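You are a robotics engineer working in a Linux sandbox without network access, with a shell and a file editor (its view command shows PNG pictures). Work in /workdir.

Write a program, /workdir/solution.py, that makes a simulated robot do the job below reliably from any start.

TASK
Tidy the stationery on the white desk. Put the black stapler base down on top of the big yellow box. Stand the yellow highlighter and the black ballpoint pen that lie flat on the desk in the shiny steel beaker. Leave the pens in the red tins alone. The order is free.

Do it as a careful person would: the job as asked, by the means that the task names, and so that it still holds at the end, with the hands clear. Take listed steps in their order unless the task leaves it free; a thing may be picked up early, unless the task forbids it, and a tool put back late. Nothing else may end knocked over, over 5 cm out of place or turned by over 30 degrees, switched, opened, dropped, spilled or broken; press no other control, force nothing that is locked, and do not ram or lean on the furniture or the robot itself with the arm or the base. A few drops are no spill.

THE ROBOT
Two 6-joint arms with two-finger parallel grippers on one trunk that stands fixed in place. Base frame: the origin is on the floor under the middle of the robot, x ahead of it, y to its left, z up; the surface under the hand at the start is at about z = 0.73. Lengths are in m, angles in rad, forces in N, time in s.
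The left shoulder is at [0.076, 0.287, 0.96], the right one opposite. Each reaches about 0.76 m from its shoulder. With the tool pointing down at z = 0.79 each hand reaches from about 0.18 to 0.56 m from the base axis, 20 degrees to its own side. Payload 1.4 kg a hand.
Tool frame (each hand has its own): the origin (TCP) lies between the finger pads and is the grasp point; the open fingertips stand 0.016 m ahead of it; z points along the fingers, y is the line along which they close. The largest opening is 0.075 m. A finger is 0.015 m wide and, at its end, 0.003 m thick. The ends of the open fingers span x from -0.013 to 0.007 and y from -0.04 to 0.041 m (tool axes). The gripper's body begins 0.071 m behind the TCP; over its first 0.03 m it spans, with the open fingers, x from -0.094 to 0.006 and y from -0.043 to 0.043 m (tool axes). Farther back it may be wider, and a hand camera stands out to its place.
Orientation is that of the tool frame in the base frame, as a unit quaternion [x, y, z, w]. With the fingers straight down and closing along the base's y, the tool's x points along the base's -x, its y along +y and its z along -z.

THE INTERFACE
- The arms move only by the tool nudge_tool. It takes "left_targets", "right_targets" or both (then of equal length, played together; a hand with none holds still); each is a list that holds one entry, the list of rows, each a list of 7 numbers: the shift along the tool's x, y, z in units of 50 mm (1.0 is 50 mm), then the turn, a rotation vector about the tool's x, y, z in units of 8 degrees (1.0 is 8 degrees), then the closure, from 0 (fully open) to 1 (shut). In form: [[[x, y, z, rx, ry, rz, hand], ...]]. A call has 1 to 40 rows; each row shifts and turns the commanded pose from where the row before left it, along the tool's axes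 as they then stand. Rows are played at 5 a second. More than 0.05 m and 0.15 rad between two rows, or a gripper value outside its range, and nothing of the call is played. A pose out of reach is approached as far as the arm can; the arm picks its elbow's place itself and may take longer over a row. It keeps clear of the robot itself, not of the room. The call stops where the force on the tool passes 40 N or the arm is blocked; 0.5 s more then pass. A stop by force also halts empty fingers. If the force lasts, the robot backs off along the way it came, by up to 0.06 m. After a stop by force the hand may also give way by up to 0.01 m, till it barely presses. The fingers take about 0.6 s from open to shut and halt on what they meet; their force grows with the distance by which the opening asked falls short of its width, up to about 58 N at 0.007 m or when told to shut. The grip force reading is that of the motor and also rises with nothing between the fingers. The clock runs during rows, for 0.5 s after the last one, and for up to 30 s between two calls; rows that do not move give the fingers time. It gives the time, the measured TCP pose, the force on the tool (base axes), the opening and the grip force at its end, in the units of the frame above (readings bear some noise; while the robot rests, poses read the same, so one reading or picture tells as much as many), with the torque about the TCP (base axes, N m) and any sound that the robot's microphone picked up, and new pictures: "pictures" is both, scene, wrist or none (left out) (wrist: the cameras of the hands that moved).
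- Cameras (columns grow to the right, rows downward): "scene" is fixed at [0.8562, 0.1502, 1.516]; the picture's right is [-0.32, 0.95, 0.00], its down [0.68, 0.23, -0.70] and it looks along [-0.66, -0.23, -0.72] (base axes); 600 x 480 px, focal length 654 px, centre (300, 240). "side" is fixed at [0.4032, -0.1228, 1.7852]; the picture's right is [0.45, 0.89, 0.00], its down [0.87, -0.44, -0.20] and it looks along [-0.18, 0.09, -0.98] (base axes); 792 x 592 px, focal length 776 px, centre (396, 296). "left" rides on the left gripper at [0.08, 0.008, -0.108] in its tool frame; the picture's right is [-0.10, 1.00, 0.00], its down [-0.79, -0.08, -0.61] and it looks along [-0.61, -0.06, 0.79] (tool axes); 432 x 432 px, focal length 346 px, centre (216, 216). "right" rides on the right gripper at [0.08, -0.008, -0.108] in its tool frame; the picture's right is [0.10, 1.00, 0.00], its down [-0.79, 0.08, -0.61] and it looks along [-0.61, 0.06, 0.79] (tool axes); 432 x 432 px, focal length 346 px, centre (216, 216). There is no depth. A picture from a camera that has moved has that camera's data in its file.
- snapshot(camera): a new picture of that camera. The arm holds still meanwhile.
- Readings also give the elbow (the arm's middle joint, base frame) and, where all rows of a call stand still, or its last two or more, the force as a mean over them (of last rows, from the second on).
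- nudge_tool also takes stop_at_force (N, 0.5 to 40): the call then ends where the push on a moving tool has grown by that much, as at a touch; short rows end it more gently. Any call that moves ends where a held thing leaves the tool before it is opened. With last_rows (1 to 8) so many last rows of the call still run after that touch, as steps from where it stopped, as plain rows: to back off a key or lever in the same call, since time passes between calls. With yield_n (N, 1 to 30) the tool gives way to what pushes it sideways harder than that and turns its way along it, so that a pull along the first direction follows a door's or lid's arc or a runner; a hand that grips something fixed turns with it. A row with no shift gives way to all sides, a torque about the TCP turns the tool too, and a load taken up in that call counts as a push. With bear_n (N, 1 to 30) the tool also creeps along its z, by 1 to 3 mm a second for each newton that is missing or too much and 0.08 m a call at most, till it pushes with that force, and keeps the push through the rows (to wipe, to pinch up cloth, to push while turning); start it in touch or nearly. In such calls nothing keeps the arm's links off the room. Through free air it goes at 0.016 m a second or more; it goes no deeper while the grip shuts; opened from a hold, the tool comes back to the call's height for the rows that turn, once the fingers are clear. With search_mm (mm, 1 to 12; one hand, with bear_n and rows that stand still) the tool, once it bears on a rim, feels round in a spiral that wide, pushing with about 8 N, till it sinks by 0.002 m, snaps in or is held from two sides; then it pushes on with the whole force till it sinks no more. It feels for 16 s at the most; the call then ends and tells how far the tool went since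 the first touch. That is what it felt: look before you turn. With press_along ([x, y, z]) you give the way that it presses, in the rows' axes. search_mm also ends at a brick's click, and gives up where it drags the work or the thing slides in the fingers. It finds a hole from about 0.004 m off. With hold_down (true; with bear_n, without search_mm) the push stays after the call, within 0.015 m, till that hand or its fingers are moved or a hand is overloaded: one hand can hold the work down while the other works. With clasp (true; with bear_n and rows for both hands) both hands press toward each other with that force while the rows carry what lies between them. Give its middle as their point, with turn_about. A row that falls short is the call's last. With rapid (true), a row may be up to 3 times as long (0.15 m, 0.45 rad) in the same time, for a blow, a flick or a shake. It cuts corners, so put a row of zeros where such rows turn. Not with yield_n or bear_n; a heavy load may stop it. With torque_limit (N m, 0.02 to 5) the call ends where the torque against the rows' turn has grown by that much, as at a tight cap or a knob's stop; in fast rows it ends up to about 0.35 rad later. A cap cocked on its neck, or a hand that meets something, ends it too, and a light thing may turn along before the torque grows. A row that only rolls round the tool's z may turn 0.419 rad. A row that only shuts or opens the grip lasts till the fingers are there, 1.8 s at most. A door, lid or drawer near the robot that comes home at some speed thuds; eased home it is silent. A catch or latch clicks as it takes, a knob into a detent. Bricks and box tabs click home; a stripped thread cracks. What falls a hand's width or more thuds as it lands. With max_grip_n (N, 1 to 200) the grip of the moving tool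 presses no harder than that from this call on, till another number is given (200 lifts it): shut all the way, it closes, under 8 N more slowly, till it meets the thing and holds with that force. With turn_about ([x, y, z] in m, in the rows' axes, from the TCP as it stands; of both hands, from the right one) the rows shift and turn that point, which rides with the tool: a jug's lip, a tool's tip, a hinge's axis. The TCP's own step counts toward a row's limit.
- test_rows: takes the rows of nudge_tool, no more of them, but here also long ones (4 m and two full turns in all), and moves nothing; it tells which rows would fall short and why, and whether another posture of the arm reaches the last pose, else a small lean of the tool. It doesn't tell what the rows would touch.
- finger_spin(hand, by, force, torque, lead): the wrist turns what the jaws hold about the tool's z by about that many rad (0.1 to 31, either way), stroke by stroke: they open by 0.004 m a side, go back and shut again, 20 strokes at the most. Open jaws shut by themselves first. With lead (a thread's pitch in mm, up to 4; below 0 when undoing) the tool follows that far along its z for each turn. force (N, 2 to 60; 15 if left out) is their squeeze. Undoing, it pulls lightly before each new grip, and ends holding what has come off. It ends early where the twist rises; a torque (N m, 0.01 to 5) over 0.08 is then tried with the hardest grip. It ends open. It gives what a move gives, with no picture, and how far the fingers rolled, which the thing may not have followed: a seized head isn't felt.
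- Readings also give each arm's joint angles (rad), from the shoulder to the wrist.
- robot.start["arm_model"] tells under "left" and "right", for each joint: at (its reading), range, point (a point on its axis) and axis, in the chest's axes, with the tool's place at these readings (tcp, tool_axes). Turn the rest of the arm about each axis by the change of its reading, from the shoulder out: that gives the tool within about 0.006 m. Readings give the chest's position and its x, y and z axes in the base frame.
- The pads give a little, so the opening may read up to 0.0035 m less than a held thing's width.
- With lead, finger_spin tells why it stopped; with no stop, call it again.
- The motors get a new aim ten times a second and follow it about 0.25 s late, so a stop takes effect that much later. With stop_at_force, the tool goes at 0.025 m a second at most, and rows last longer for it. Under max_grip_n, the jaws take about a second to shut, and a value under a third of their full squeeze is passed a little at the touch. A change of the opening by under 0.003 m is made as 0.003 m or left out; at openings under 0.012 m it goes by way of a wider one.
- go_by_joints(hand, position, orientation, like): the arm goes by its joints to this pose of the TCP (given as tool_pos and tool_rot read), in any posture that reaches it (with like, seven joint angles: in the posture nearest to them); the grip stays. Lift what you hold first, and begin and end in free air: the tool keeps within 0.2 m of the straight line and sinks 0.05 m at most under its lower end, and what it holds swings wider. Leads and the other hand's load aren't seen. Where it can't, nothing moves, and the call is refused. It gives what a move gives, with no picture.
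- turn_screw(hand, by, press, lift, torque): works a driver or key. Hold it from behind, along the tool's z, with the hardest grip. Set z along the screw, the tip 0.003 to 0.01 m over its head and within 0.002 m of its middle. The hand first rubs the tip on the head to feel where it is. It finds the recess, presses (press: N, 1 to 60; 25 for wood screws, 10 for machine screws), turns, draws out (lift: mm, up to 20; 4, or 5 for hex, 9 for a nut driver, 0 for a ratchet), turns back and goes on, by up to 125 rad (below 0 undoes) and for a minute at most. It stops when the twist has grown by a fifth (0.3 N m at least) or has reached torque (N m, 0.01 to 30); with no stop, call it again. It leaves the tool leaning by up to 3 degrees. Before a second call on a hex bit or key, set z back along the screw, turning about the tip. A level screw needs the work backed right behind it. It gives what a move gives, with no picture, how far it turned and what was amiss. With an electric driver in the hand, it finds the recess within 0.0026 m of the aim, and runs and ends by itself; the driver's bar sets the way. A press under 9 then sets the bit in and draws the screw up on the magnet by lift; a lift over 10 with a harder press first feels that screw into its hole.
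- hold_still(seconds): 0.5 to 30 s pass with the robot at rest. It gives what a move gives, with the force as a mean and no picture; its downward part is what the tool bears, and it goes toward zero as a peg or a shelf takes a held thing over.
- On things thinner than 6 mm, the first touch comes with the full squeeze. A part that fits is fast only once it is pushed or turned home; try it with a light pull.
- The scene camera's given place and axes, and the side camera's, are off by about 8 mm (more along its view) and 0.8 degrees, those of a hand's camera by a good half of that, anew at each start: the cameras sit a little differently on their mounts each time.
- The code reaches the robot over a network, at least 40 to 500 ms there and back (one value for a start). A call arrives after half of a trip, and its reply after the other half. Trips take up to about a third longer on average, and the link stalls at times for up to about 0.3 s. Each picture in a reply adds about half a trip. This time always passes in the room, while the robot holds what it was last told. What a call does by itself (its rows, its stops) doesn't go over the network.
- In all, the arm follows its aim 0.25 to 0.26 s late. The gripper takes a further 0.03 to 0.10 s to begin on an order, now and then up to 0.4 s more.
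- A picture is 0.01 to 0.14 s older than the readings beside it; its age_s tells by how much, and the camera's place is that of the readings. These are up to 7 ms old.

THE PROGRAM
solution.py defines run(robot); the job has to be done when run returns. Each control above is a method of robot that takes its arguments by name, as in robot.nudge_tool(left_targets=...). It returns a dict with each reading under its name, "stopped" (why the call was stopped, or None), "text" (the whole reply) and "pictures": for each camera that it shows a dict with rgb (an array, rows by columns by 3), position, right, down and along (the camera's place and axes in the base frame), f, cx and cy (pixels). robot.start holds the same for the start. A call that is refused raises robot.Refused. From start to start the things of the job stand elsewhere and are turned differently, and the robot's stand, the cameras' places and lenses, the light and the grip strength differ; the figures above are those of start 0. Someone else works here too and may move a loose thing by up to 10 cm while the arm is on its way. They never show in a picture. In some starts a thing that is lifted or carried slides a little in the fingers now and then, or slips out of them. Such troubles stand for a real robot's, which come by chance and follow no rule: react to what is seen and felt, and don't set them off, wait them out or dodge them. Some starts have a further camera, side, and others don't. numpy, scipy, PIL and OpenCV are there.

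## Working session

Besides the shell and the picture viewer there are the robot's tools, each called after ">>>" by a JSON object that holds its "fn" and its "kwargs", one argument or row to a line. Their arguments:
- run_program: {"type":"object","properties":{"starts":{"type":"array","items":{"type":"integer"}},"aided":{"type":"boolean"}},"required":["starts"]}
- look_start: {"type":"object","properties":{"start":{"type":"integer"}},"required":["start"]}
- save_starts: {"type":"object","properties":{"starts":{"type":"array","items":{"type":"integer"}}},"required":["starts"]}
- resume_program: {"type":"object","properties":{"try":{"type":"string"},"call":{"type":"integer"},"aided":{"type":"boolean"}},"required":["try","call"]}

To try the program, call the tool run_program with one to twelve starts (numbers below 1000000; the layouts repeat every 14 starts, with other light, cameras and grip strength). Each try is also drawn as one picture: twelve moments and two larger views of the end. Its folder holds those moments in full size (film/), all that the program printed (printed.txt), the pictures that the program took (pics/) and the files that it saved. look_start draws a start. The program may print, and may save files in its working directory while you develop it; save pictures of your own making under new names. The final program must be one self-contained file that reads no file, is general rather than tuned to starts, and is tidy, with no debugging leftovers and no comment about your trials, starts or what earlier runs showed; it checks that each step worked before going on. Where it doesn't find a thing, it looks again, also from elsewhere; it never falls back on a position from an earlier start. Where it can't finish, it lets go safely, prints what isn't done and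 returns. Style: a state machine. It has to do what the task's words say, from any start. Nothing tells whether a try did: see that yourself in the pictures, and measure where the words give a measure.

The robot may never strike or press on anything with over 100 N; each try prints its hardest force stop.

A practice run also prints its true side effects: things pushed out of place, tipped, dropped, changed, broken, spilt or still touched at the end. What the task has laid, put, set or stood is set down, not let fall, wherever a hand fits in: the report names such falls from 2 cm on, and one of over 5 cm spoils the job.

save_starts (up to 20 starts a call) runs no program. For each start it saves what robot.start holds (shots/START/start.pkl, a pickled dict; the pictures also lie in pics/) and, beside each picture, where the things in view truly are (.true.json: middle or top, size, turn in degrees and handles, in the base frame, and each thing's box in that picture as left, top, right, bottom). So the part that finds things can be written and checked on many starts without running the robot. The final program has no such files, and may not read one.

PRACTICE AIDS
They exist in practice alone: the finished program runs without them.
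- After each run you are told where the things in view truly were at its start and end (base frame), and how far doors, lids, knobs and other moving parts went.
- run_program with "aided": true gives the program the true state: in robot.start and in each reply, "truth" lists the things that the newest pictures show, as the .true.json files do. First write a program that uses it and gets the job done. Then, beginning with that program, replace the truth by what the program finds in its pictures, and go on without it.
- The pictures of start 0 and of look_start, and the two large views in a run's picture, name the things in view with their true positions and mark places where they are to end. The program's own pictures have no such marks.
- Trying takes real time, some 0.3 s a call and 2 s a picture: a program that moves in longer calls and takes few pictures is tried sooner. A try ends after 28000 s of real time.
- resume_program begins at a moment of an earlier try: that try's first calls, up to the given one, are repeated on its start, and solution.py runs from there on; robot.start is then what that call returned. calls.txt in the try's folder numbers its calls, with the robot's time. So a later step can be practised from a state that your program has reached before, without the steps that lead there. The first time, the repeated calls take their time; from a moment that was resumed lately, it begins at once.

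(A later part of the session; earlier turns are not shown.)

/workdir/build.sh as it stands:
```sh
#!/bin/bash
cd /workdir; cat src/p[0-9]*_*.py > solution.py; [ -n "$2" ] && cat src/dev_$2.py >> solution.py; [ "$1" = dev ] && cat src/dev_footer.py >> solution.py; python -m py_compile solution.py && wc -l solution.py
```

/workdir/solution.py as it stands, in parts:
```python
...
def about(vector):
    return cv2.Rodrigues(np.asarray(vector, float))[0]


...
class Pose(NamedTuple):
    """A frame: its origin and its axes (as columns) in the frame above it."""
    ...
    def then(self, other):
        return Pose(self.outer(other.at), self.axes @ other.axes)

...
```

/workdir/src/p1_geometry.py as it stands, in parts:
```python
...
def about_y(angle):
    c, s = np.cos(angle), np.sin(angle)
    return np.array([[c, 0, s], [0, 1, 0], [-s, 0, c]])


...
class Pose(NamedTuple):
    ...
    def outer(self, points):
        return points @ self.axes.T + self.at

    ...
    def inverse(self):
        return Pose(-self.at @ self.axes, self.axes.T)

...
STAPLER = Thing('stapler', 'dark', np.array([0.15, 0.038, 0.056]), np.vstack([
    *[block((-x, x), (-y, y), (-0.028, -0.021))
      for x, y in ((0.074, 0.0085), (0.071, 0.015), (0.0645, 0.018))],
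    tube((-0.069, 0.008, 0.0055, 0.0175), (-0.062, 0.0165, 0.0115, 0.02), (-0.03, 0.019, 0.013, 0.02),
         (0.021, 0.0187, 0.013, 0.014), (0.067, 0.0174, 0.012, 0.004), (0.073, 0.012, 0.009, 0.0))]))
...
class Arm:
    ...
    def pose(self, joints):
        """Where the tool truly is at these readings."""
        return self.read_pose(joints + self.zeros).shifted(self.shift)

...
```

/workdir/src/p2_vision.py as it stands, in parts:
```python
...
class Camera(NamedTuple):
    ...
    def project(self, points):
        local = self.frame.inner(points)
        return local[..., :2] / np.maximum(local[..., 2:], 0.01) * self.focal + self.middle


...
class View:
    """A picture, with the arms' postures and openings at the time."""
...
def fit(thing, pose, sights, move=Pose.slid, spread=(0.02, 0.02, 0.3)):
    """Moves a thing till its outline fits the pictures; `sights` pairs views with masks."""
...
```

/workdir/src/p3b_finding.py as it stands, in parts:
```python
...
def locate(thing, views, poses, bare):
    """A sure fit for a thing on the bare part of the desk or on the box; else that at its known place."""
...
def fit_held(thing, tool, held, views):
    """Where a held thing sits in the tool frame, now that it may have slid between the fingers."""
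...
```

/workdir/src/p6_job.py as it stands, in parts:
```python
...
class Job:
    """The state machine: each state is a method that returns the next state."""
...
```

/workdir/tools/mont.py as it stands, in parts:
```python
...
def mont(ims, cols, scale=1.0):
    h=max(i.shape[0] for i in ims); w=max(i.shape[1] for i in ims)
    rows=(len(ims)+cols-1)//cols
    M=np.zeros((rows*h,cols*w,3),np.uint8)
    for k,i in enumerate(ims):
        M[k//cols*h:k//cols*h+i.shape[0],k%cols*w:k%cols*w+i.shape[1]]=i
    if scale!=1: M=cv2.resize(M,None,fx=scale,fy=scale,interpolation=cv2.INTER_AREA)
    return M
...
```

```bash
cd /workdir && cat > /tmp/a.py <<'EOF'
import pickle,numpy as np,sys
sys.path.insert(0,'.')
import solution as S
from scipy.spatial.transform import Rotation as R
np.set_printoptions(precision=3,suppress=True,linewidth=150)
st,log=pickle.load(open('runs/020_start100/rec.pkl','rb'))
for k in range(137,154):
    n,kw,r=log[k]
    s=''
    if 'left_tool_pos' in r: s=f"{np.array(r['left_tool_pos'])} w {r['left_width']:.4f} F {r['left_ft_force']} {r['stopped']}"
    t={x['name']:(x['centre'],x['yaw'],x['tilt']) for x in r.get('truth',[]) if x['name'] in('stapler','photo paper box')} if n=='snapshot' else ''
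    print(k+1,n,len(kw.get('left_targets',[[]])[0]),s,t)
n,kw,r=log[144]
p=log[143][2]
T=S.Pose(np.array(p['left_tool_pos']),R.from_quat(p['left_tool_rot']).as_matrix())
for row in kw['left_targets'][0]:
    T=T.then(S.Pose(np.array(row[:3])*0.05,S.about(np.array(row[3:6])*8*S.DEGREE)))
    print(T.at,T.axes[:,0],T.axes[:,2])
print(r['text'])
EOF
python /tmp/a.py
```

```text
138 nudge_tool 5 [0.522 0.037 0.765] w 0.0750 F [-3.9, 1.2, 0.2] None 
139 snapshot 0  {'stapler': ([0.522, 0.042, 0.746], -86.0, 0), 'photo paper box': ([0.46, 0.27, 0.755], -32.0, 0)}
140 snapshot 0  {'stapler': ([0.522, 0.042, 0.746], -86.0, 0), 'photo paper box': ([0.46, 0.27, 0.755], -32.0, 0)}
141 snapshot 0  {'stapler': ([0.522, 0.042, 0.746], -86.0, 0), 'photo paper box': ([0.46, 0.27, 0.755], -32.0, 0)}
142 nudge_tool 2 [0.521 0.038 0.763] w 0.0343 F [-4.4, 2.2, 0.9] None 
143 hold_still 0 [0.521 0.038 0.763] w 0.0343 F [-3.4, 1.8, 1.7] None 
144 nudge_tool 5 [0.51  0.044 0.775] w 0.0343 F [-0.6, 0.0, -5.0] None 
145 nudge_tool 19 [0.513 0.186 0.859] w 0.0000 F [0.4, 0.5, -0.2] stopped in row 14 (left hand): the held thing left the tool; the commanded pose is now the measured one 
146 nudge_tool 2 [0.513 0.186 0.859] w 0.0000 F [0.6, -0.5, 0.0] None 
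147 hold_still 0 [0.513 0.186 0.859] w 0.0000 F [0.5, -0.2, -0.1] None 
148 nudge_tool 2 [0.512 0.187 0.858] w 0.0745 F [0.0, -0.1, 1.0] None 
149 hold_still 0 [0.512 0.187 0.858] w 0.0745 F [1.5, 0.1, -0.6] None 
150 nudge_tool 2 [0.509 0.188 0.862] w 0.0745 F [-1.4, -0.4, -1.5] None 
151 nudge_tool 15 [0.204 0.491 0.992] w 0.0745 F [3.4, 2.0, 1.4] None 
152 snapshot 0  {'stapler': ([0.459, 0.146, 0.746], -56.0, 0), 'photo paper box': ([0.459, 0.272, 0.755], -32.0, 0)}
153 snapshot 0  {'stapler': ([0.459, 0.146, 0.746], -56.0, 0), 'photo paper box': ([0.459, 0.272, 0.755], -32.0, 0)}
154 nudge_tool 16 [0.453 0.146 0.848] w 0.0745 F [-5.1, 2.3, -0.3] None 
[0.502 0.049 0.776] [-0.084  0.959 -0.27 ] [-0.059 -0.275 -0.96 ]
[0.504 0.048 0.795] [-0.084  0.959 -0.27 ] [-0.059 -0.275 -0.96 ]
[0.504 0.048 0.814] [-0.084  0.959 -0.27 ] [-0.059 -0.275 -0.96 ]
[0.503 0.049 0.833] [-0.084  0.959 -0.27 ] [-0.059 -0.275 -0.96 ]
[0.507 0.063 0.836] [-0.142  0.954 -0.266] [-0.036 -0.273 -0.961]
[0.512 0.08  0.837] [-0.204  0.943 -0.262] [-0.011 -0.27  -0.963]
[0.514 0.097 0.838] [-0.266  0.928 -0.26 ] [ 0.013 -0.266 -0.964]
[0.515 0.114 0.839] [-0.327  0.909 -0.258] [ 0.038 -0.26  -0.965]
[0.515 0.131 0.839] [-0.386  0.886 -0.257] [ 0.061 -0.253 -0.965]
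[0.513 0.148 0.839] [-0.443  0.859 -0.257] [ 0.085 -0.245 -0.966]
[0.51  0.165 0.839] [-0.499  0.827 -0.258] [ 0.108 -0.236 -0.966]
[0.506 0.182 0.838] [-0.552  0.792 -0.26 ] [ 0.131 -0.225 -0.966]
[0.5   0.198 0.838] [-0.603  0.754 -0.262] [ 0.153 -0.213 -0.965]
[0.493 0.214 0.837] [-0.65   0.711 -0.266] [ 0.174 -0.201 -0.964]
[0.484 0.23  0.836] [-0.695  0.666 -0.27 ] [ 0.195 -0.187 -0.963]
[0.475 0.245 0.834] [-0.736  0.618 -0.276] [ 0.215 -0.172 -0.961]
[0.464 0.259 0.832] [-0.774  0.567 -0.282] [ 0.235 -0.156 -0.959]
[0.452 0.273 0.83 ] [-0.808  0.513 -0.289] [ 0.253 -0.139 -0.957]
[0.452 0.273 0.83 ] [-0.808  0.513 -0.289] [ 0.253 -0.139 -0.957]
time_s: 204.7
left_tool_pos: [0.5133, 0.1865, 0.8592]
left_tool_rot: [0.437, 0.882, -0.072, 0.159]
left_ft_force: [0.4, 0.5, -0.2]
left_moment: [-0.04, -0.01, 0.01]
left_width: 0.0
left_grasp_force: 37.5
left_joint angles: [0.227, 0.693, 0.0, 1.365, 0.803, 1.358, -0.663]
left_elbow: [0.244, 0.258, 1.1629]
right_tool_pos: [0.2133, -0.4961, 0.9925]
right_tool_rot: [0.29, 0.955, -0.004, 0.065]
right_ft_force: [0.5, 1.4, -0.2]
right_moment: [0.0, 0.01, -0.03]
right_width: 0.0747
right_grasp_force: 0.0
right_joint angles: [-0.899, -0.033, 0.0, 1.792, 1.267, 1.504, -0.305]
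right_elbow: [0.067, -0.309, 1.2238]
left joints allow a turn about the tool's z of: [1.396, -2.793]
chest position: [-0.0001, 0.0001, 0.9601]
chest axes: [[1.0, 0.0, 0.0], [0.0, 1.0, 0.0], [0.0, 0.0, 1.0]]
stopped in row 14 (left hand): the held thing left the tool; the commanded pose is now the measured one
```

```bash
cd /workdir && cat > solution.py <<'EOF'
def run(robot):
    s = robot.start
    print({k: s[k] for k in s if k.startswith('left') or k in ('stopped', 'time_s')})
    for cam in ('scene', 'left'):
        r = robot.snapshot(camera=cam)
        print(cam, [x for x in r.get('truth', []) if x['name'] in ('stapler', 'photo paper box')])
EOF
python - <<'EOF'
import pickle,numpy as np
st,log=pickle.load(open('/workdir/runs/017_start12/rec.pkl','rb'))
for k in range(80,94):
    n,kw,r=log[k]
    print(k+1,n,[h for h in kw],r.get('left_tool_pos'),r.get('right_tool_pos'),[x['centre'] for x in r.get('truth',[]) if x['name']=='steel beaker'] if n=='snapshot' else '')
EOF
```

```text
81 nudge_tool ['right_targets'] [0.2109, 0.4894, 0.9875] [0.3344, -0.0063, 0.7779] 
82 nudge_tool ['right_targets'] [0.2111, 0.4899, 0.9878] [0.4256, 0.202, 0.8152] 
83 snapshot ['camera'] None None [[0.453, -0.032, 0.785]]
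84 snapshot ['camera'] None None [[0.453, -0.032, 0.785]]
85 snapshot ['camera'] None None [[0.453, -0.032, 0.785]]
86 nudge_tool ['right_targets'] [0.2111, 0.4899, 0.9879] [0.4223, 0.2041, 0.8116] 
87 nudge_tool ['right_targets'] [0.2112, 0.4899, 0.9879] [0.4229, 0.2064, 0.8043] 
88 nudge_tool ['right_targets'] [0.2112, 0.49, 0.988] [0.4238, 0.2057, 0.803] 
89 nudge_tool ['right_targets'] [0.2112, 0.49, 0.988] [0.4238, 0.2057, 0.803] 
90 hold_still ['seconds'] [0.2112, 0.49, 0.988] [0.4237, 0.2057, 0.803] 
91 nudge_tool ['right_targets'] [0.2112, 0.49, 0.9881] [0.4238, 0.2063, 0.8083] 
92 nudge_tool ['right_targets'] [0.2112, 0.4901, 0.9882] [0.2148, -0.4735, 0.9993] 
93 snapshot ['camera'] None None [[0.493, -0.114, 0.763]]
94 snapshot ['camera'] None None [[0.493, -0.114, 0.763]]
```

>>> {"fn": "resume_program", "kwargs": {
  "try": "019_start100",
  "call": 128,
  "aided": true
}}

```text
start 100: the program ran to its end; ended at 196 s after 2 calls; force stops 0; side effects: yellow pack was pushed out of place; desk stapler arm is still touched; picture: runs/021_start100/film.png
truly, at the start (base frame, m): stapler middle [0.522, 0.042, 0.746], turned -86.0 degrees; photo paper box middle [0.46, 0.27, 0.755], turned -32.0 degrees; highlighter middle [0.382, -0.228, 0.739], turned -58.0 degrees; steel beaker middle [0.508, -0.117, 0.785], turned 61.0 degrees; ballpoint pen middle [0.582, 0.141, 0.735], turned -95.0 degrees; computer mouse middle [0.64, -0.29, 0.749], turned -10.0 degrees; document folder middle [0.5, -0.548, 0.747], turned -88.0 degrees; document folder middle [0.5, -0.548, 0.74], turned -89.0 degrees; document folder middle [0.5, -0.548, 0.733], turned -91.0 degrees; keyboard right key middle [0.642, -0.126, 0.743], slid to -0.0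 (shut 0.0, open 0.003); sticky note pad middle [0.6, -0.55, 0.755], turned -65.0 degrees; keyboard down key middle [0.663, -0.125, 0.743], slid to -0.0 (shut 0.0, open 0.003); keyboard left key middle [0.641, -0.088, 0.743], slid to -0.0 (shut 0.0, open 0.003); keyboard up key middle [0.662, -0.087, 0.743], slid to -0.0 (shut 0.0, open 0.003); enter key middle [0.695, -0.124, 0.743], slid to -0.0 (shut 0.0, open 0.003); stapler arm middle [0.522, 0.041, 0.771], turned to -0.0 degrees (shut 0.0, open 9.0)
truly, at the end (base frame, m): stapler middle [0.471, 0.256, 0.8], turned -35.0 degrees; photo paper box middle [0.433, 0.327, 0.755], turned -31.0 degrees; highlighter middle [0.512, -0.13, 0.792], turned -53.0 degrees; steel beaker middle [0.508, -0.117, 0.785], turned 60.0 degrees; ballpoint pen middle [0.508, -0.118, 0.803], turned 135.0 degrees; stapler arm middle [0.477, 0.25, 0.824], turned to -0.0 degrees (shut 0.0, open 9.0); keyboard ctrl key middle [0.633, 0.128, 0.743], slid to -0.0 (shut 0.0, open 0.003); keyboard fn key middle [0.634, 0.099, 0.743], slid to -0.0 (shut 0.0, open 0.003); keyboard shift key middle [0.655, 0.119, 0.743], slid to -0.0 (shut 0.0, open 0.003); keyboard caps key middle [0.676, 0.125, 0.743], slid to -0.0 (shut 0.0, open 0.003); keyboard alt key middle [0.636, 0.07, 0.743], slid to -0.0 (shut 0.0, open 0.003); keyboard y key middle [0.656, 0.086, 0.743], slid to -0.0 (shut 0.0, open 0.003); keyboard tab key middle [0.696, 0.13, 0.743], slid to -0.0 (shut 0.0, open 0.003); keyboard a key middle [0.677, 0.096, 0.743], slid to -0.0 (shut 0.0, open 0.003); keyboard x key middle [0.657, 0.066, 0.743], slid to -0.0 (shut 0.0, open 0.003); keyboard q key middle [0.697, 0.106, 0.743], slid to -0.0 (shut 0.0, open 0.003)
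truly, parts that move: keyboard right key slides from 0 (shut) to 3 (open) mm: -0 at the start, -0 to -0 on the way, -0 at the end; keyboard down key slides from 0 (shut) to 3 (open) mm: -0 at the start, -0 to -0 on the way, -0 at the end; keyboard left key slides from 0 (shut) to 3 (open) mm: -0 at the start, -0 to -0 on the way, -0 at the end; keyboard up key slides from 0 (shut) to 3 (open) mm: -0 at the start, -0 to -0 on the way, -0 at the end; enter key slides from 0 (shut) to 3 (open) mm: -0 at the start, -0 to -0 on the way, -0 at the end; stapler arm turns from 0 (shut) to 9 (open) degrees: -0 at the start, -0 to -0 on the way, -0 at the end; keyboard ctrl key slides from 0 (shut) to 3 (open) mm: -0 at the start, -0 to -0 on the way, -0 at the end; keyboard fn key slides from 0 (shut) to 3 (open) mm: -0 at the start, -0 to -0 on the way, -0 at the end
{'stopped': None, 'time_s': 195.6, 'left_tool_pos': [0.4708, 0.2566, 0.8442], 'left_tool_rot': [0.284, 0.94, -0.053, 0.182], 'left_ft_force': [5.4, -2.3, -0.8], 'left_moment': [-0.09, -0.08, -0.03], 'left_width': 0.0352, 'left_grasp_force': 57.0, 'left_joint angles': [0.082, 0.48, 0.0, 1.778, 0.543, 1.391, -0.475], 'left_elbow': [0.202, 0.2881, 1.1939], "left joints allow a turn about the tool's z of": [1.571, -2.618]}
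scene [{'name': 'stapler', 'centre': [0.471, 0.256, 0.8], 'size': [0.15, 0.038, 0.032], 'yaw': -35.0, 'tilt': 18, 'foot_top_z': [0.762, 0.839]}, {'name': 'photo paper box', 'centre': [0.433, 0.327, 0.755], 'size': [0.16, 0.1, 0.05], 'yaw': -31.0, 'tilt': 0, 'foot_top_z': [0.73, 0.78]}]
left [{'name': 'stapler', 'centre': [0.471, 0.256, 0.8], 'size': [0.15, 0.038, 0.032], 'yaw': -35.0, 'tilt': 18, 'foot_top_z': [0.762, 0.839]}, {'name': 'photo paper box', 'centre': [0.433, 0.327, 0.755], 'size': [0.16, 0.1, 0.05], 'yaw': -31.0, 'tilt': 0, 'foot_top_z': [0.73, 0.78]}]
```

>>> {"fn": "resume_program", "kwargs": {
  "try": "019_start100",
  "call": 127,
  "aided": true
}}

```text
start 100: the program ran to its end; ended at 192 s after 2 calls; force stops 0; side effects: desk stapler arm is still touched; picture: runs/022_start100/film.png
truly, at the start (base frame, m): stapler middle [0.522, 0.042, 0.746], turned -86.0 degrees; photo paper box middle [0.46, 0.27, 0.755], turned -32.0 degrees; highlighter middle [0.382, -0.228, 0.739], turned -58.0 degrees; steel beaker middle [0.508, -0.117, 0.785], turned 61.0 degrees; ballpoint pen middle [0.582, 0.141, 0.735], turned -95.0 degrees; computer mouse middle [0.64, -0.29, 0.749], turned -10.0 degrees; document folder middle [0.5, -0.548, 0.747], turned -88.0 degrees; document folder middle [0.5, -0.548, 0.74], turned -89.0 degrees; document folder middle [0.5, -0.548, 0.733], turned -91.0 degrees; keyboard right key middle [0.642, -0.126, 0.743], slid to -0.0 (shut 0.0, open 0.003); sticky note pad middle [0.6, -0.55, 0.755], turned -65.0 degrees; keyboard down key middle [0.663, -0.125, 0.743], slid to -0.0 (shut 0.0, open 0.003); keyboard left key middle [0.641, -0.088, 0.743], slid to -0.0 (shut 0.0, open 0.003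); keyboard up key middle [0.662, -0.087, 0.743], slid to -0.0 (shut 0.0, open 0.003); enter key middle [0.695, -0.124, 0.743], slid to -0.0 (shut 0.0, open 0.003); stapler arm middle [0.522, 0.041, 0.771], turned to -0.0 degrees (shut 0.0, open 9.0)
truly, at the end (base frame, m): stapler middle [0.51, 0.048, 0.761], turned -86.0 degrees; photo paper box middle [0.46, 0.27, 0.755], turned -32.0 degrees; highlighter middle [0.512, -0.13, 0.792], turned -53.0 degrees; steel beaker middle [0.508, -0.117, 0.785], turned 60.0 degrees; ballpoint pen middle [0.508, -0.118, 0.803], turned 135.0 degrees; stapler arm middle [0.511, 0.046, 0.786], turned to -0.0 degrees (shut 0.0, open 9.0); keyboard alt key middle [0.636, 0.07, 0.743], slid to -0.0 (shut 0.0, open 0.003); keyboard fn key middle [0.634, 0.099, 0.743], slid to -0.0 (shut 0.0, open 0.003); keyboard space key middle [0.638, -0.006, 0.743], slid to -0.0 (shut 0.0, open 0.003); keyboard c key middle [0.657, 0.047, 0.743], slid to -0.0 (shut 0.0, open 0.003); keyboard ctrl key middle [0.633, 0.128, 0.743], slid to -0.0 (shut 0.0, open 0.003); keyboard x key middle [0.657, 0.066, 0.743], slid to -0.0 (shut 0.0, open 0.003); keyboard v key middle [0.658, 0.028, 0.743], slid to -0.0 (shut 0.0, open 0.003); keyboard y key middle [0.656, 0.086, 0.743], slid to -0.0 (shut 0.0, open 0.003); keyboard b key middle [0.659, 0.009, 0.743], slid to -0.0 (shut 0.0, open 0.003); keyboard n key middle [0.659, -0.01, 0.743], slid to -0.0 (shut 0.0, open 0.003)
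truly, parts that move: keyboard right key slides from 0 (shut) to 3 (open) mm: -0 at the start, -0 to -0 on the way, -0 at the end; keyboard down key slides from 0 (shut) to 3 (open) mm: -0 at the start, -0 to -0 on the way, -0 at the end; keyboard left key slides from 0 (shut) to 3 (open) mm: -0 at the start, -0 to -0 on the way, -0 at the end; keyboard up key slides from 0 (shut) to 3 (open) mm: -0 at the start, -0 to -0 on the way, -0 at the end; enter key slides from 0 (shut) to 3 (open) mm: -0 at the start, -0 to -0 on the way, -0 at the end; stapler arm turns from 0 (shut) to 9 (open) degrees: -0 at the start, -0 to -0 on the way, -0 at the end; keyboard ctrl key slides from 0 (shut) to 3 (open) mm: -0 at the start, -0 to -0 on the way, -0 at the end; keyboard fn key slides from 0 (shut) to 3 (open) mm: -0 at the start, -0 to -0 on the way, -0 at the end
{'stopped': None, 'time_s': 191.5, 'left_tool_pos': [0.5109, 0.0454, 0.7772], 'left_tool_rot': [0.673, 0.725, -0.116, 0.095], 'left_ft_force': [1.3, -0.9, -5.0], 'left_moment': [-0.02, 0.0, 0.01], 'left_width': 0.034, 'left_grasp_force': 56.8, 'left_joint angles': [0.496, 1.159, 0.0, 0.826, 1.028, 1.299, -0.983], 'left_elbow': [0.29, 0.1751, 1.0659], "left joints allow a turn about the tool's z of": [1.047, -0.873]}
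scene [{'name': 'stapler', 'centre': [0.51, 0.048, 0.761], 'size': [0.15, 0.038, 0.032], 'yaw': -86.0, 'tilt': 2, 'foot_top_z': [0.742, 0.779]}, {'name': 'photo paper box', 'centre': [0.46, 0.27, 0.755], 'size': [0.16, 0.1, 0.05], 'yaw': -32.0, 'tilt': 0, 'foot_top_z': [0.73, 0.78]}]
left [{'name': 'stapler', 'centre': [0.51, 0.048, 0.761], 'size': [0.15, 0.038, 0.032], 'yaw': -86.0, 'tilt': 2, 'foot_top_z': [0.742, 0.779]}, {'name': 'photo paper box', 'centre': [0.46, 0.27, 0.755], 'size': [0.16, 0.1, 0.05], 'yaw': -32.0, 'tilt': 0, 'foot_top_z': [0.73, 0.78]}]
```

```bash
cd /workdir; cat > tools/slides.py <<'EOF'
# true pose of the held thing in the (read) tool frame at each picture while held
import pickle,glob,sys,numpy as np
from scipy.spatial.transform import Rotation as R
np.set_printoptions(precision=3,suppress=True,linewidth=150)
for f in sorted(glob.glob('runs/*/rec.pkl')):
    if not any(a in f for a in sys.argv[1:]): continue
    st,log=pickle.load(open(f,'rb'))
    if 'truth' not in st: continue
    last=st; out=[]
    for k,(n,kw,r) in enumerate(log):
        if n!='snapshot':
            if r.get('stopped'): out.append(f"{k+1}:STOP {r['stopped'][10:60]}")
            last=r; continue
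        for h in('left','right'):
            if 0.028<last[h+'_width']<0.04 and last[h+'_grasp_force']>15 and kw['camera']=='scene':
                for x in r['truth']:
                    if x['name']=='stapler': out.append(f"{k+1}:tilt {x['tilt']} foot {x['foot_top_z'][0]:.3f}")
    print(f.split('/')[1],' | '.join(out))
EOF
python tools/slides.py 008_ 009_ 010_ 016_ 020_
```

```text
008_start10 106:tilt 2 foot 0.802 | 111:tilt 0 foot 0.780
008_start11 106:tilt 1 foot 0.806 | 111:tilt 1 foot 0.779
008_start12 106:tilt 0 foot 0.805 | 111:tilt 2 foot 0.781
008_start13 108:tilt 2 foot 0.800 | 113:tilt 2 foot 0.781
008_start7 106:tilt 1 foot 0.805 | 111:tilt 1 foot 0.780
008_start8 106:tilt 4 foot 0.806 | 111:tilt 2 foot 0.780
008_start9 
009_start0 139:tilt 0 foot 0.803 | 144:tilt 2 foot 0.782
009_start1 152:STOP  row 6 (left hand): the held thing left the tool;  | 177:tilt 0 foot 0.804 | 182:tilt 2 foot 0.780
009_start10 138:tilt 1 foot 0.806 | 143:tilt 1 foot 0.780
009_start11 298:tilt 2 foot 0.806 | 303:tilt 7 foot 0.786
009_start13 126:tilt 2 foot 0.799 | 131:tilt 2 foot 0.785
009_start2 126:tilt 2 foot 0.800 | 131:tilt 4 foot 0.780
010_start14 168:tilt 6 foot 0.799 | 173:tilt 9 foot 0.779
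010_start16 130:tilt 1 foot 0.801 | 135:tilt 1 foot 0.780
010_start17 129:tilt 1 foot 0.802 | 134:tilt 1 foot 0.780
010_start18 130:tilt 1 foot 0.805 | 135:tilt 2 foot 0.779
010_start19 129:tilt 1 foot 0.807 | 134:tilt 0 foot 0.780
010_start20 163:tilt 2 foot 0.805 | 168:tilt 2 foot 0.780
010_start21 180:tilt 2 foot 0.810 | 185:tilt 3 foot 0.781
010_start22 164:tilt 2 foot 0.801 | 169:tilt 2 foot 0.780
010_start23 130:tilt 1 foot 0.804 | 135:tilt 2 foot 0.780
010_start25 167:tilt 1 foot 0.807 | 172:tilt 1 foot 0.780
010_start26 129:tilt 0 foot 0.808 | 134:tilt 2 foot 0.779
010_start27 128:STOP  row 10 (left hand): the held thing left the tool; | 155:tilt 1 foot 0.799 | 160:tilt 2 foot 0.784
016_start28 113:tilt 1 foot 0.803 | 117:tilt 6 foot 0.779
016_start29 112:tilt 0 foot 0.805 | 116:tilt 3 foot 0.779
016_start30 113:tilt 1 foot 0.799 | 117:tilt 2 foot 0.784
016_start31 162:tilt 3 foot 0.806 | 166:tilt 4 foot 0.779
016_start32 113:tilt 1 foot 0.807 | 117:tilt 0 foot 0.780
016_start33 112:tilt 1 foot 0.805 | 116:tilt 2 foot 0.780
016_start34 113:tilt 5 foot 0.805 | 117:tilt 2 foot 0.780
020_start100 145:STOP  row 14 (left hand): the held thing left the tool; | 172:tilt 1 foot 0.811 | 177:tilt 5 foot 0.779
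```

```bash
cd /workdir && ./build.sh >/dev/null; cat tools/mk_desks.py | head -30; cat > /tmp/b.py <<'EOF'
import pickle,numpy as np,sys,json,cv2
sys.path.insert(0,'.')
import solution as S
np.set_printoptions(precision=3,suppress=True,linewidth=150)
st,log=pickle.load(open('runs/020_start100/rec.pkl','rb'))
class Rep:
    class Refused(Exception): pass
    def __init__(s): s.start=st; s.k=0
    def __getattr__(s,n):
        def f(**kw):
            m,_,r=log[s.k]; assert m==n,(s.k,m,n); s.k+=1; return r
        return f
rep=Rep(); job=S.Job(rep); state=job.survey
while state!=job.take or job.thing is not S.STAPLER:
    try: state=state()
    except S.Trouble as t: print(t); state=job.recover
state=state()
print(rep.k, job.held.at)
pickle.dump((job.rig,job.desk,job.held,job.driver.reading,job.plan),open('/tmp/s100.pkl','wb'))
EOF
python /tmp/b.py
```

```text
exec(open('/workdir/tools/load.py').read())
out=[]
for f in sorted(glob.glob('/workdir/runs/010*/rec.pkl')):
    run=f.split('/')[-2];st,rig,P,C,view,k=recorded(run)
    d=Desk(P,[view(c) for c in C[:k+1] if c.cam])
    out.append((run,{k:v for k,v in st.items() if k!='pictures'},{h:rig.faults(h) for h in rig.arms},{k:tuple(v) for k,v in P.items()},d.gap,d.clutter,d.bare))
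pickle.dump(out,open('/workdir/tools/desks.pkl','wb'))
144 [0.002 0.    0.002]
```

```bash
cd /workdir && cat > /tmp/c.py <<'EOF'
import pickle,numpy as np,sys,json,cv2,glob
sys.path.insert(0,'.')
import solution as S
np.set_printoptions(precision=3,suppress=True,linewidth=150)
rig,desk,held,reading,plan=pickle.load(open('/tmp/s100.pkl','rb'))
post={'left':(np.delete([0.082, 0.48, 0.0, 1.778, 0.543, 1.391, -0.475],2),0.0352),'right':(np.delete(reading['right_joint angles'],2),0.075)}
def V(n):
    f=glob.glob(f'runs/019_start100/pics/{n}_*.png')[0]; name=f[:-4].split('_')[-1]
    p=json.load(open(f[:-3]+'json')); p['rgb']=cv2.imread(f)[:,:,::-1]
    return S.View(rig,name,p,post)
views=[V(n) for n in (147,148,149)]
tool=rig.arms['left'].pose(post['left'][0])
print('tool',tool.at)
h=S.fit_held(S.STAPLER,tool,held,views)
for x in (held,h):
    P=tool.then(x); print(P.at,np.degrees(np.arccos(P.axes[2,2])),P.outer(S.STAPLER.points)[:,2].min())
def slide(pose, step):
    moved = S.Pose(np.array([step[0], 0, step[1]]), S.about_y(step[2]))
    return tool.then(moved).then(tool.inverse()).then(pose)
sights=[(v,v.clear) for v in views]
r=S.fit(S.STAPLER,tool.then(held),sights,slide,(0.004,0.004,0.05)); print('same',r.in_sight,r.quality,r.evidence)
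for a in np.arange(-0.6,0.61,0.15):
    r=S.fit(S.STAPLER,slide(tool.then(held),(0,0.003,a)),sights,slide,(0.01,0.01,0.1)); print(round(a,2),r.pose.at,np.degrees(np.arccos(r.pose.axes[2,2])).round(),round(r.in_sight,2),round(r.quality,2),round(r.evidence,2))
r=S.locate(S.BOX,views,{**desk.poses,'stapler':tool.then(h)},desk.bare); print('box',r.pose.at,r.in_sight,r.quality,r.sure)
ims=[]
for v in views:
    im=cv2.cvtColor(v.grey.clip(0,255).astype(np.uint8),cv2.COLOR_GRAY2BGR); im=cv2.convertScaleAbs(im,alpha=1.8)
    for x,c in((held,(0,0,255)),(h,(0,255,0))):
        px=v.camera.project(tool.then(x).outer(S.STAPLER.points)); cv2.polylines(im,[cv2.convexHull(px.round().astype(np.int32))],True,c,1)
    ims.append(im)
sys.path.insert(0,'tools'); from mont import mont
cv2.imwrite('view/pm.png',mont(ims,3,0.8))
EOF
python /tmp/c.py
```

```text
tool [0.473 0.256 0.842]
[0.472 0.256 0.84 ] 2.5813463728956707 0.8084411657445221
[0.472 0.256 0.84 ] 2.5813463728956707 0.8084411657445221
same 0.9166666666666667 0.34482758620689646 -0.12500000000000006
-0.6 [0.474 0.254 0.838] 37.0 0.83 0.36 -0.1
-0.45 [0.477 0.252 0.834] 24.0 0.9 0.29 -0.17
-0.3 [0.476 0.253 0.832] 21.0 0.89 0.34 -0.12
-0.15 [0.476 0.253 0.827] 12.0 0.9 0.41 -0.06
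0.0 [0.476 0.253 0.827] 13.0 0.92 0.39 -0.08
0.15 [0.479 0.251 0.83 ] 10.0 0.99 0.46 -0.02
0.3 [0.479 0.251 0.826] 24.0 1.18 0.51 0.03
0.45 [0.477 0.253 0.83 ] 29.0 1.08 0.34 -0.15
0.6 [0.475 0.254 0.834] 30.0 1.06 0.29 -0.21
box [0.433 0.327 0.755] 0.8333333333333334 0.9433962264150942 True
```

View /workdir/view/pm.png

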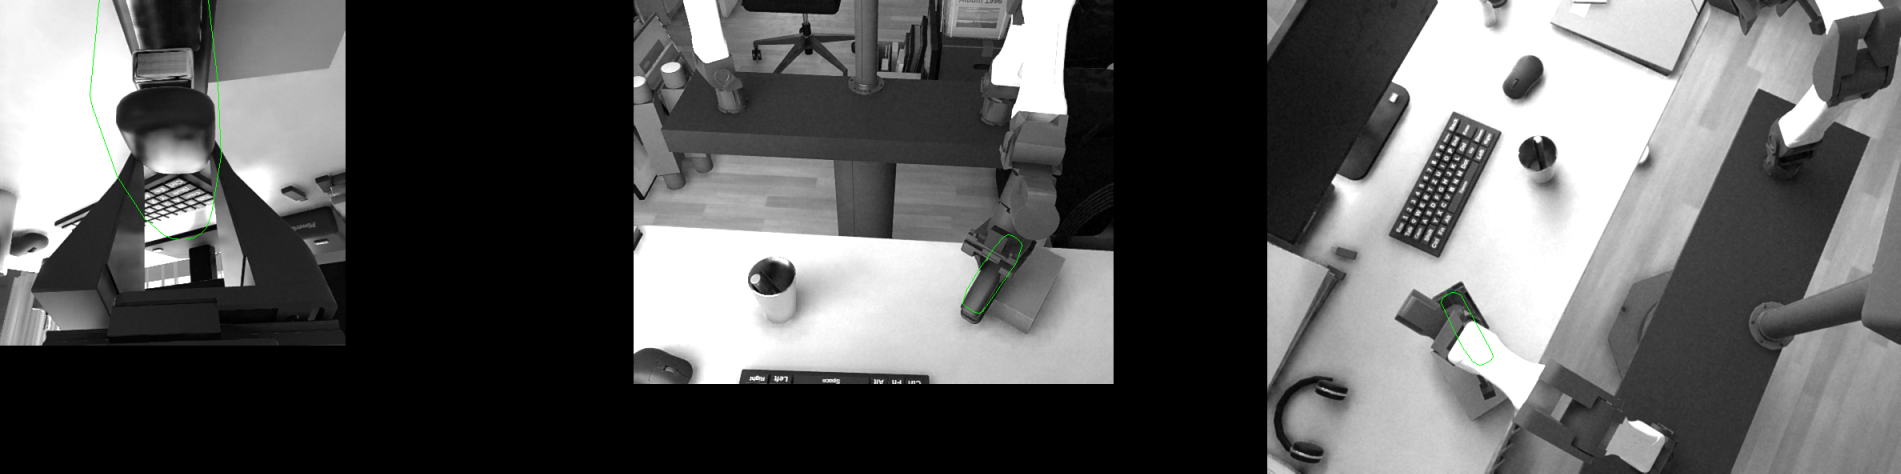

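```bash
cd /workdir && cat > tools/slides2.py <<'EOF'
# at each hover look: true centre of held thing relative to the read tool, against the same at the grip
import pickle,glob,sys,numpy as np
from scipy.spatial.transform import Rotation as R
np.set_printoptions(precision=0,suppress=True,linewidth=150)
for f in sorted(glob.glob('runs/*/rec.pkl')):
    if not any(a in f for a in sys.argv[1:]): continue
    st,log=pickle.load(open(f,'rb'))
    if 'truth' not in st: continue
    last=st; out=[]; known={x['name']:x for x in st['truth']}; grip=None
    for k,(n,kw,r) in enumerate(log):
        if n!='snapshot':
            if r.get('stopped'): out.append(f"{k+1}:STOP{'-left' if 'left the tool' in r['stopped'] else ''}({grip and grip[1][:4]})"); 
            last=r
            if n=='hold_still':
                grip=None
                for h in('left','right'):
                    if 0.003<r[h+'_width']<0.045 and r[h+'_grasp_force']>15:
                        p=np.array(r[h+'_tool_pos']); A=R.from_quat(r[h+'_tool_rot']).as_matrix()
                        nm=min((m for m in('stapler','highlighter','ballpoint pen') if m in known),key=lambda m:np.linalg.norm(known[m]['centre']-p))
                        grip=(h,nm,(known[nm]['centre']-p)@A,True)
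            continue
        known.update({x['name']:x for x in r['truth']})
        if grip and kw['camera']=='scene' and grip[3]:
            h,nm,c,_=grip; x=known[nm]
            p=np.array(last[h+'_tool_pos']); A=R.from_quat(last[h+'_tool_rot']).as_matrix()
            d=((x['centre']-p)@A-c)*1000
            out.append(f"{nm[:4]} {d[[0,2]]} foot {x['foot_top_z'][0]:.3f}"); grip=(h,nm,c,False)
    print(f.split('/')[1],' | '.join(out))
EOF
python tools/slides2.py 009_ 010_ 016_ 020_
```

```text
009_start0 high [ 5. -2.] foot 0.869 | ball [ 4. -1.] foot 0.867 | stap [ 4. -0.] foot 0.803
009_start1 high [ 3. -2.] foot 0.866 | ball [ 4. 13.] foot 0.860 | 152:STOP-left(stap) | stap [ 5. -2.] foot 0.804
009_start10 high [ 2. -1.] foot 0.870 | ball [ 2. -1.] foot 0.855 | stap [ 1. -2.] foot 0.806
009_start11 high [ 6. -3.] foot 0.853 | ball [5. 1.] foot 0.871 | stap [-8. -2.] foot 0.806
009_start13 high [2. 2.] foot 0.871 | ball [-11.   1.] foot 0.870 | stap [ 2. -2.] foot 0.799
009_start2 high [-2.  3.] foot 0.871 | ball [ 8. -4.] foot 0.872 | stap [-5. -0.] foot 0.800
010_start14 high [ 3. 10.] foot 0.871 | ball [3. 1.] foot 0.872 | stap [ 2. -1.] foot 0.799
010_start16 high [-0.  3.] foot 0.870 | ball [ 7. -2.] foot 0.873 | stap [-4. -1.] foot 0.801
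010_start17 high [ 2. -1.] foot 0.867 | ball [ 3. -5.] foot 0.853 | stap [2. 0.] foot 0.802
010_start18 high [ 8. -0.] foot 0.868 | ball [-6.  3.] foot 0.862 | stap [-0. -1.] foot 0.805
010_start19 high [-1.  2.] foot 0.864 | ball [5. 7.] foot 0.873 | stap [ 4. -4.] foot 0.807
010_start20 high [  2. -13.] foot 0.869 | ball [-8.  1.] foot 0.867 | stap [-3. -2.] foot 0.805
010_start21 high [-3.  6.] foot 0.864 | ball [-4.  4.] foot 0.879 | ball [3. 5.] foot 0.866 | stap [-3. -7.] foot 0.810
010_start22 high [20.  8.] foot 0.859 | ball [ 3. -1.] foot 0.875 | ball [3. 0.] foot 0.879 | stap [-3. -0.] foot 0.801
010_start23 high [6. 5.] foot 0.868 | ball [-7. 16.] foot 0.862 | stap [-17.  -3.] foot 0.804
010_start25 high [ 5. -4.] foot 0.859 | ball [6. 1.] foot 0.879 | stap [-9. -1.] foot 0.807
010_start26 high [ 2. -7.] foot 0.867 | ball [3. 2.] foot 0.875 | stap [ 2. -2.] foot 0.808
010_start27 high [2. 3.] foot 0.870 | ball [-11.   2.] foot 0.863 | 128:STOP-left(stap) | stap [ 0. -0.] foot 0.799
016_start28 high [2. 9.] foot 0.871 | ball [ 3. -2.] foot 0.863 | stap [ 3. -1.] foot 0.803
016_start29 high [ 4. -2.] foot 0.875 | ball [ 5. 12.] foot 0.873 | stap [ 7. -2.] foot 0.805
016_start30 high [-1.  3.] foot 0.872 | ball [ 9. -2.] foot 0.877 | stap [-4.  0.] foot 0.799
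016_start31 high [ 3. -1.] foot 0.872 | ball [ 1. -6.] foot 0.865 | stap [ 1. -2.] foot 0.806
016_start32 high [8. 0.] foot 0.870 | ball [-4.  2.] foot 0.867 | stap [ 0. -2.] foot 0.807
016_start33 high [-1.  2.] foot 0.863 | ball [8. 5.] foot 0.871 | stap [ 3. -4.] foot 0.805
016_start34 high [  2. -11.] foot 0.873 | ball [-2. -3.] foot 0.872 | stap [-5. -4.] foot 0.805
020_start100 high [-4.  3.] foot 0.862 | ball [ 6. -3.] foot 0.876 | 145:STOP-left(stap) | stap [-3. -0.] foot 0.811
```

```bash
cd /workdir && cat >> /tmp/c.py <<'EOF'
import itertools,time
t=time.time()
res=[]
for step in itertools.product((-0.015,0,0.015),(0.003,0.022),np.arange(-1.2,1.21,0.15)):
    r=S.fit(S.STAPLER,slide(tool.then(held),step),sights,slide,(0.01,0.01,0.1)); res.append((r.evidence,step,r))
res.sort(key=lambda x:-x[0]); print(time.time()-t)
for e,step,r in res[:6]: print(np.array(step),r.pose.at,np.degrees(np.arccos(r.pose.axes[2,2])).round(),round(r.in_sight,2),round(r.quality,2),round(e,2),r.sure)
ims=[]
for v in views:
    im=cv2.cvtColor(v.grey.clip(0,255).astype(np.uint8),cv2.COLOR_GRAY2BGR); im=cv2.convertScaleAbs(im,alpha=1.8)
    px=v.camera.project(res[0][2].pose.outer(S.STAPLER.points)); cv2.polylines(im,[cv2.convexHull(px.round().astype(np.int32))],True,(0,255,0),1)
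    ims.append(im)
cv2.imwrite('view/pm.png',mont(ims[:2],2,0.8))
EOF
python /tmp/c.py | tail -7; cat tools/inhand2.py; cat tools/load.py
```

```text
0.7479290962219238
[0.015 0.022 0.15 ] [0.475 0.254 0.814] 9.0 0.94 0.74 0.26 True
[0.015 0.022 0.3  ] [0.475 0.254 0.813] 11.0 0.94 0.74 0.26 True
[0.    0.022 0.15 ] [0.477 0.252 0.818] 4.0 0.96 0.73 0.26 True
[0.015 0.022 0.45 ] [0.475 0.253 0.814] 15.0 0.97 0.71 0.24 True
[0.    0.022 0.3  ] [0.477 0.253 0.817] 7.0 0.94 0.7 0.22 True
[ 0.015  0.022 -0.   ] [0.474 0.254 0.818] 3.0 0.92 0.69 0.21 True
from load import *
for f in sorted(glob.glob('/workdir/runs/%s/rec.pkl'%sys.argv[1])):
    run=f.split('/')[-2];st,L=pickle.load(open(f,'rb'));rig=Rig(st)
    if os.path.exists(f.replace('rec','cal')):
        F,P=pickle.load(open(f.replace('rec','cal'),'rb'))
        for h,x in F.items(): rig.calibrate(h,x)
    out=[];cur=None
    for i,(n,kw,r) in enumerate(L):
        if 'left_tool_pos' not in r: continue
        hs=[h for h in rig.arms if r[h+'_grasp_force']>10 and r[h+'_width']>0.003]
        if not hs:
            if cur and r['stopped']: cur[2].append('OUT')
            cur=None;continue
        h=hs[0];tool=rig.arms[h].pose(np.delete(r[h+'_joint angles'],2))
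        c=[(length(tool.inner(p)),n,tool.inner(p)) for n,(p,*_) in truth3d(r.get('truth',[])).items() if n not in('beaker','yellow box')]
        if not c: continue
        d,n,q=min(c)
        if d>0.085: continue
        if not cur: cur=[n,q,[]];out.append(cur)
        e=((q-cur[1])[[0,2]]*1000).round().astype(int).tolist()
        if length(np.array(e)-(cur[2][-1] if cur[2] else [0,0]))>3.5: cur[2].append(e)
    print(run[1:],' | '.join(f"{n[:4]} {' '.join(str(x).replace(' ','') for x in v)}" for n,q,v in out))
import glob,pickle,json,sys,time,types
def source(parts=None):
    return ''.join(open(f).read() for f in sorted(glob.glob('/workdir/src/p[0-9]*_*.py')))
exec(compile(source(),'prog','exec'))
np.set_printoptions(precision=3,suppress=True,linewidth=170)
TRUE={'photo paper box':BOX,'stapler':STAPLER,'steel beaker':BEAKER,'highlighter':HIGHLIGHTER,'ballpoint pen':BALLPOINT}
def truth_poses(things):
    return {TRUE[t['name']].name:TRUE[t['name']].lying(*t['centre'][:2],np.radians(t['yaw'])) for t in things if t['name'] in TRUE}
def postures_of(r): return {h:(np.delete(r[h+'_joint angles'],2),r[h+'_width']) for h in ('left','right')}
def shot(s):
    st=pickle.load(open(f'/workdir/shots/{s}/start.pkl','rb'));T=[]
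    for f in glob.glob(f'/workdir/shots/{s}/pics/*.true.json'): T+=json.load(open(f))['things']
    return st,truth_poses(T)
def dyaw(a,b): return np.degrees((heading(a.axes[:,0])-heading(b.axes[:,0])+np.pi)%(2*np.pi)-np.pi)
def draw(view,items,scale=1,mask=None):
    im=np.dstack([view.grey]*3);im[...,0]-=view.tones['yellow'].clip(0)*.7;im=(255*(im.clip(0,255)/255)**.7)
    m=view.clear if mask is None else mask
    im[...,2]+=(1-m)*40;im=cv2.resize(im.clip(0,255).astype(np.uint8),None,fx=scale,fy=scale,interpolation=cv2.INTER_CUBIC)
    for P,col in items:
        if view.camera.depth(P).min()<0.02: continue
        u=(view.camera.project(P)+.5)*scale-.5
        cv2.polylines(im,[cv2.convexHull((u*8).astype(np.int32))],True,col,1,cv2.LINE_AA,3)
    return im
def survey_log(run):
    L=pickle.load(open(f'/workdir/runs/{run}/log.pkl','rb'));rig=Rig(L[0]['r']);views=[];T={}
    for e in L[1:]:
        for c,p in e['r'].get('pictures',{}).items(): views.append(View(rig,c,p,postures_of(e['r'])))
        T.update(truth_poses(e['r'].get('truth',[])))
    T.update(truth_poses(L[0]['r']['truth']))
    return L,rig,views,T
import os
def truth3d(things):
    out={}
    for t in things:
        if t['name'] in TRUE:
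            th=TRUE[t['name']];c=np.array(t['centre'],float);out[th.name]=(c,t.get('yaw'),t.get('tilt'),t)
    return out
def recorded(run,redo=False):
    """rig (calibrated), survey views, poses, calls: list of (i,name,kw,reply,postures,view)"""
    st,L=pickle.load(open(f'/workdir/runs/{run}/rec.pkl','rb'));rig=Rig(st);rd=st;C=[]
    for i,(n,kw,r) in enumerate(L):
        if 'left_tool_pos' in r: rd=r
        C.append(types.SimpleNamespace(i=i,name=n,kw=kw,r=r,rd=rd,post=postures_of(rd),cam=kw.get('camera')))
    def view(c): return View(rig,c.cam,c.r['pictures'][c.cam],c.post)
    k=[c.i for c in C if c.cam=='right'][6]
    f=f'/workdir/runs/{run}/cal.pkl'
    if redo or not os.path.exists(f):
        views=[view(c) for c in C[:k+1] if c.cam];P=calibrate(rig,views)
        pickle.dump(({h:rig.faults(h) for h in [*rig.arms,*rig.fixed]},{k:tuple(v) for k,v in P.items()}),open(f,'wb'))
    F,P=pickle.load(open(f,'rb'))
    for h,x in F.items(): rig.calibrate(h,x)
    return st,rig,{k:Pose(*v) for k,v in P.items()},C,view,k
```

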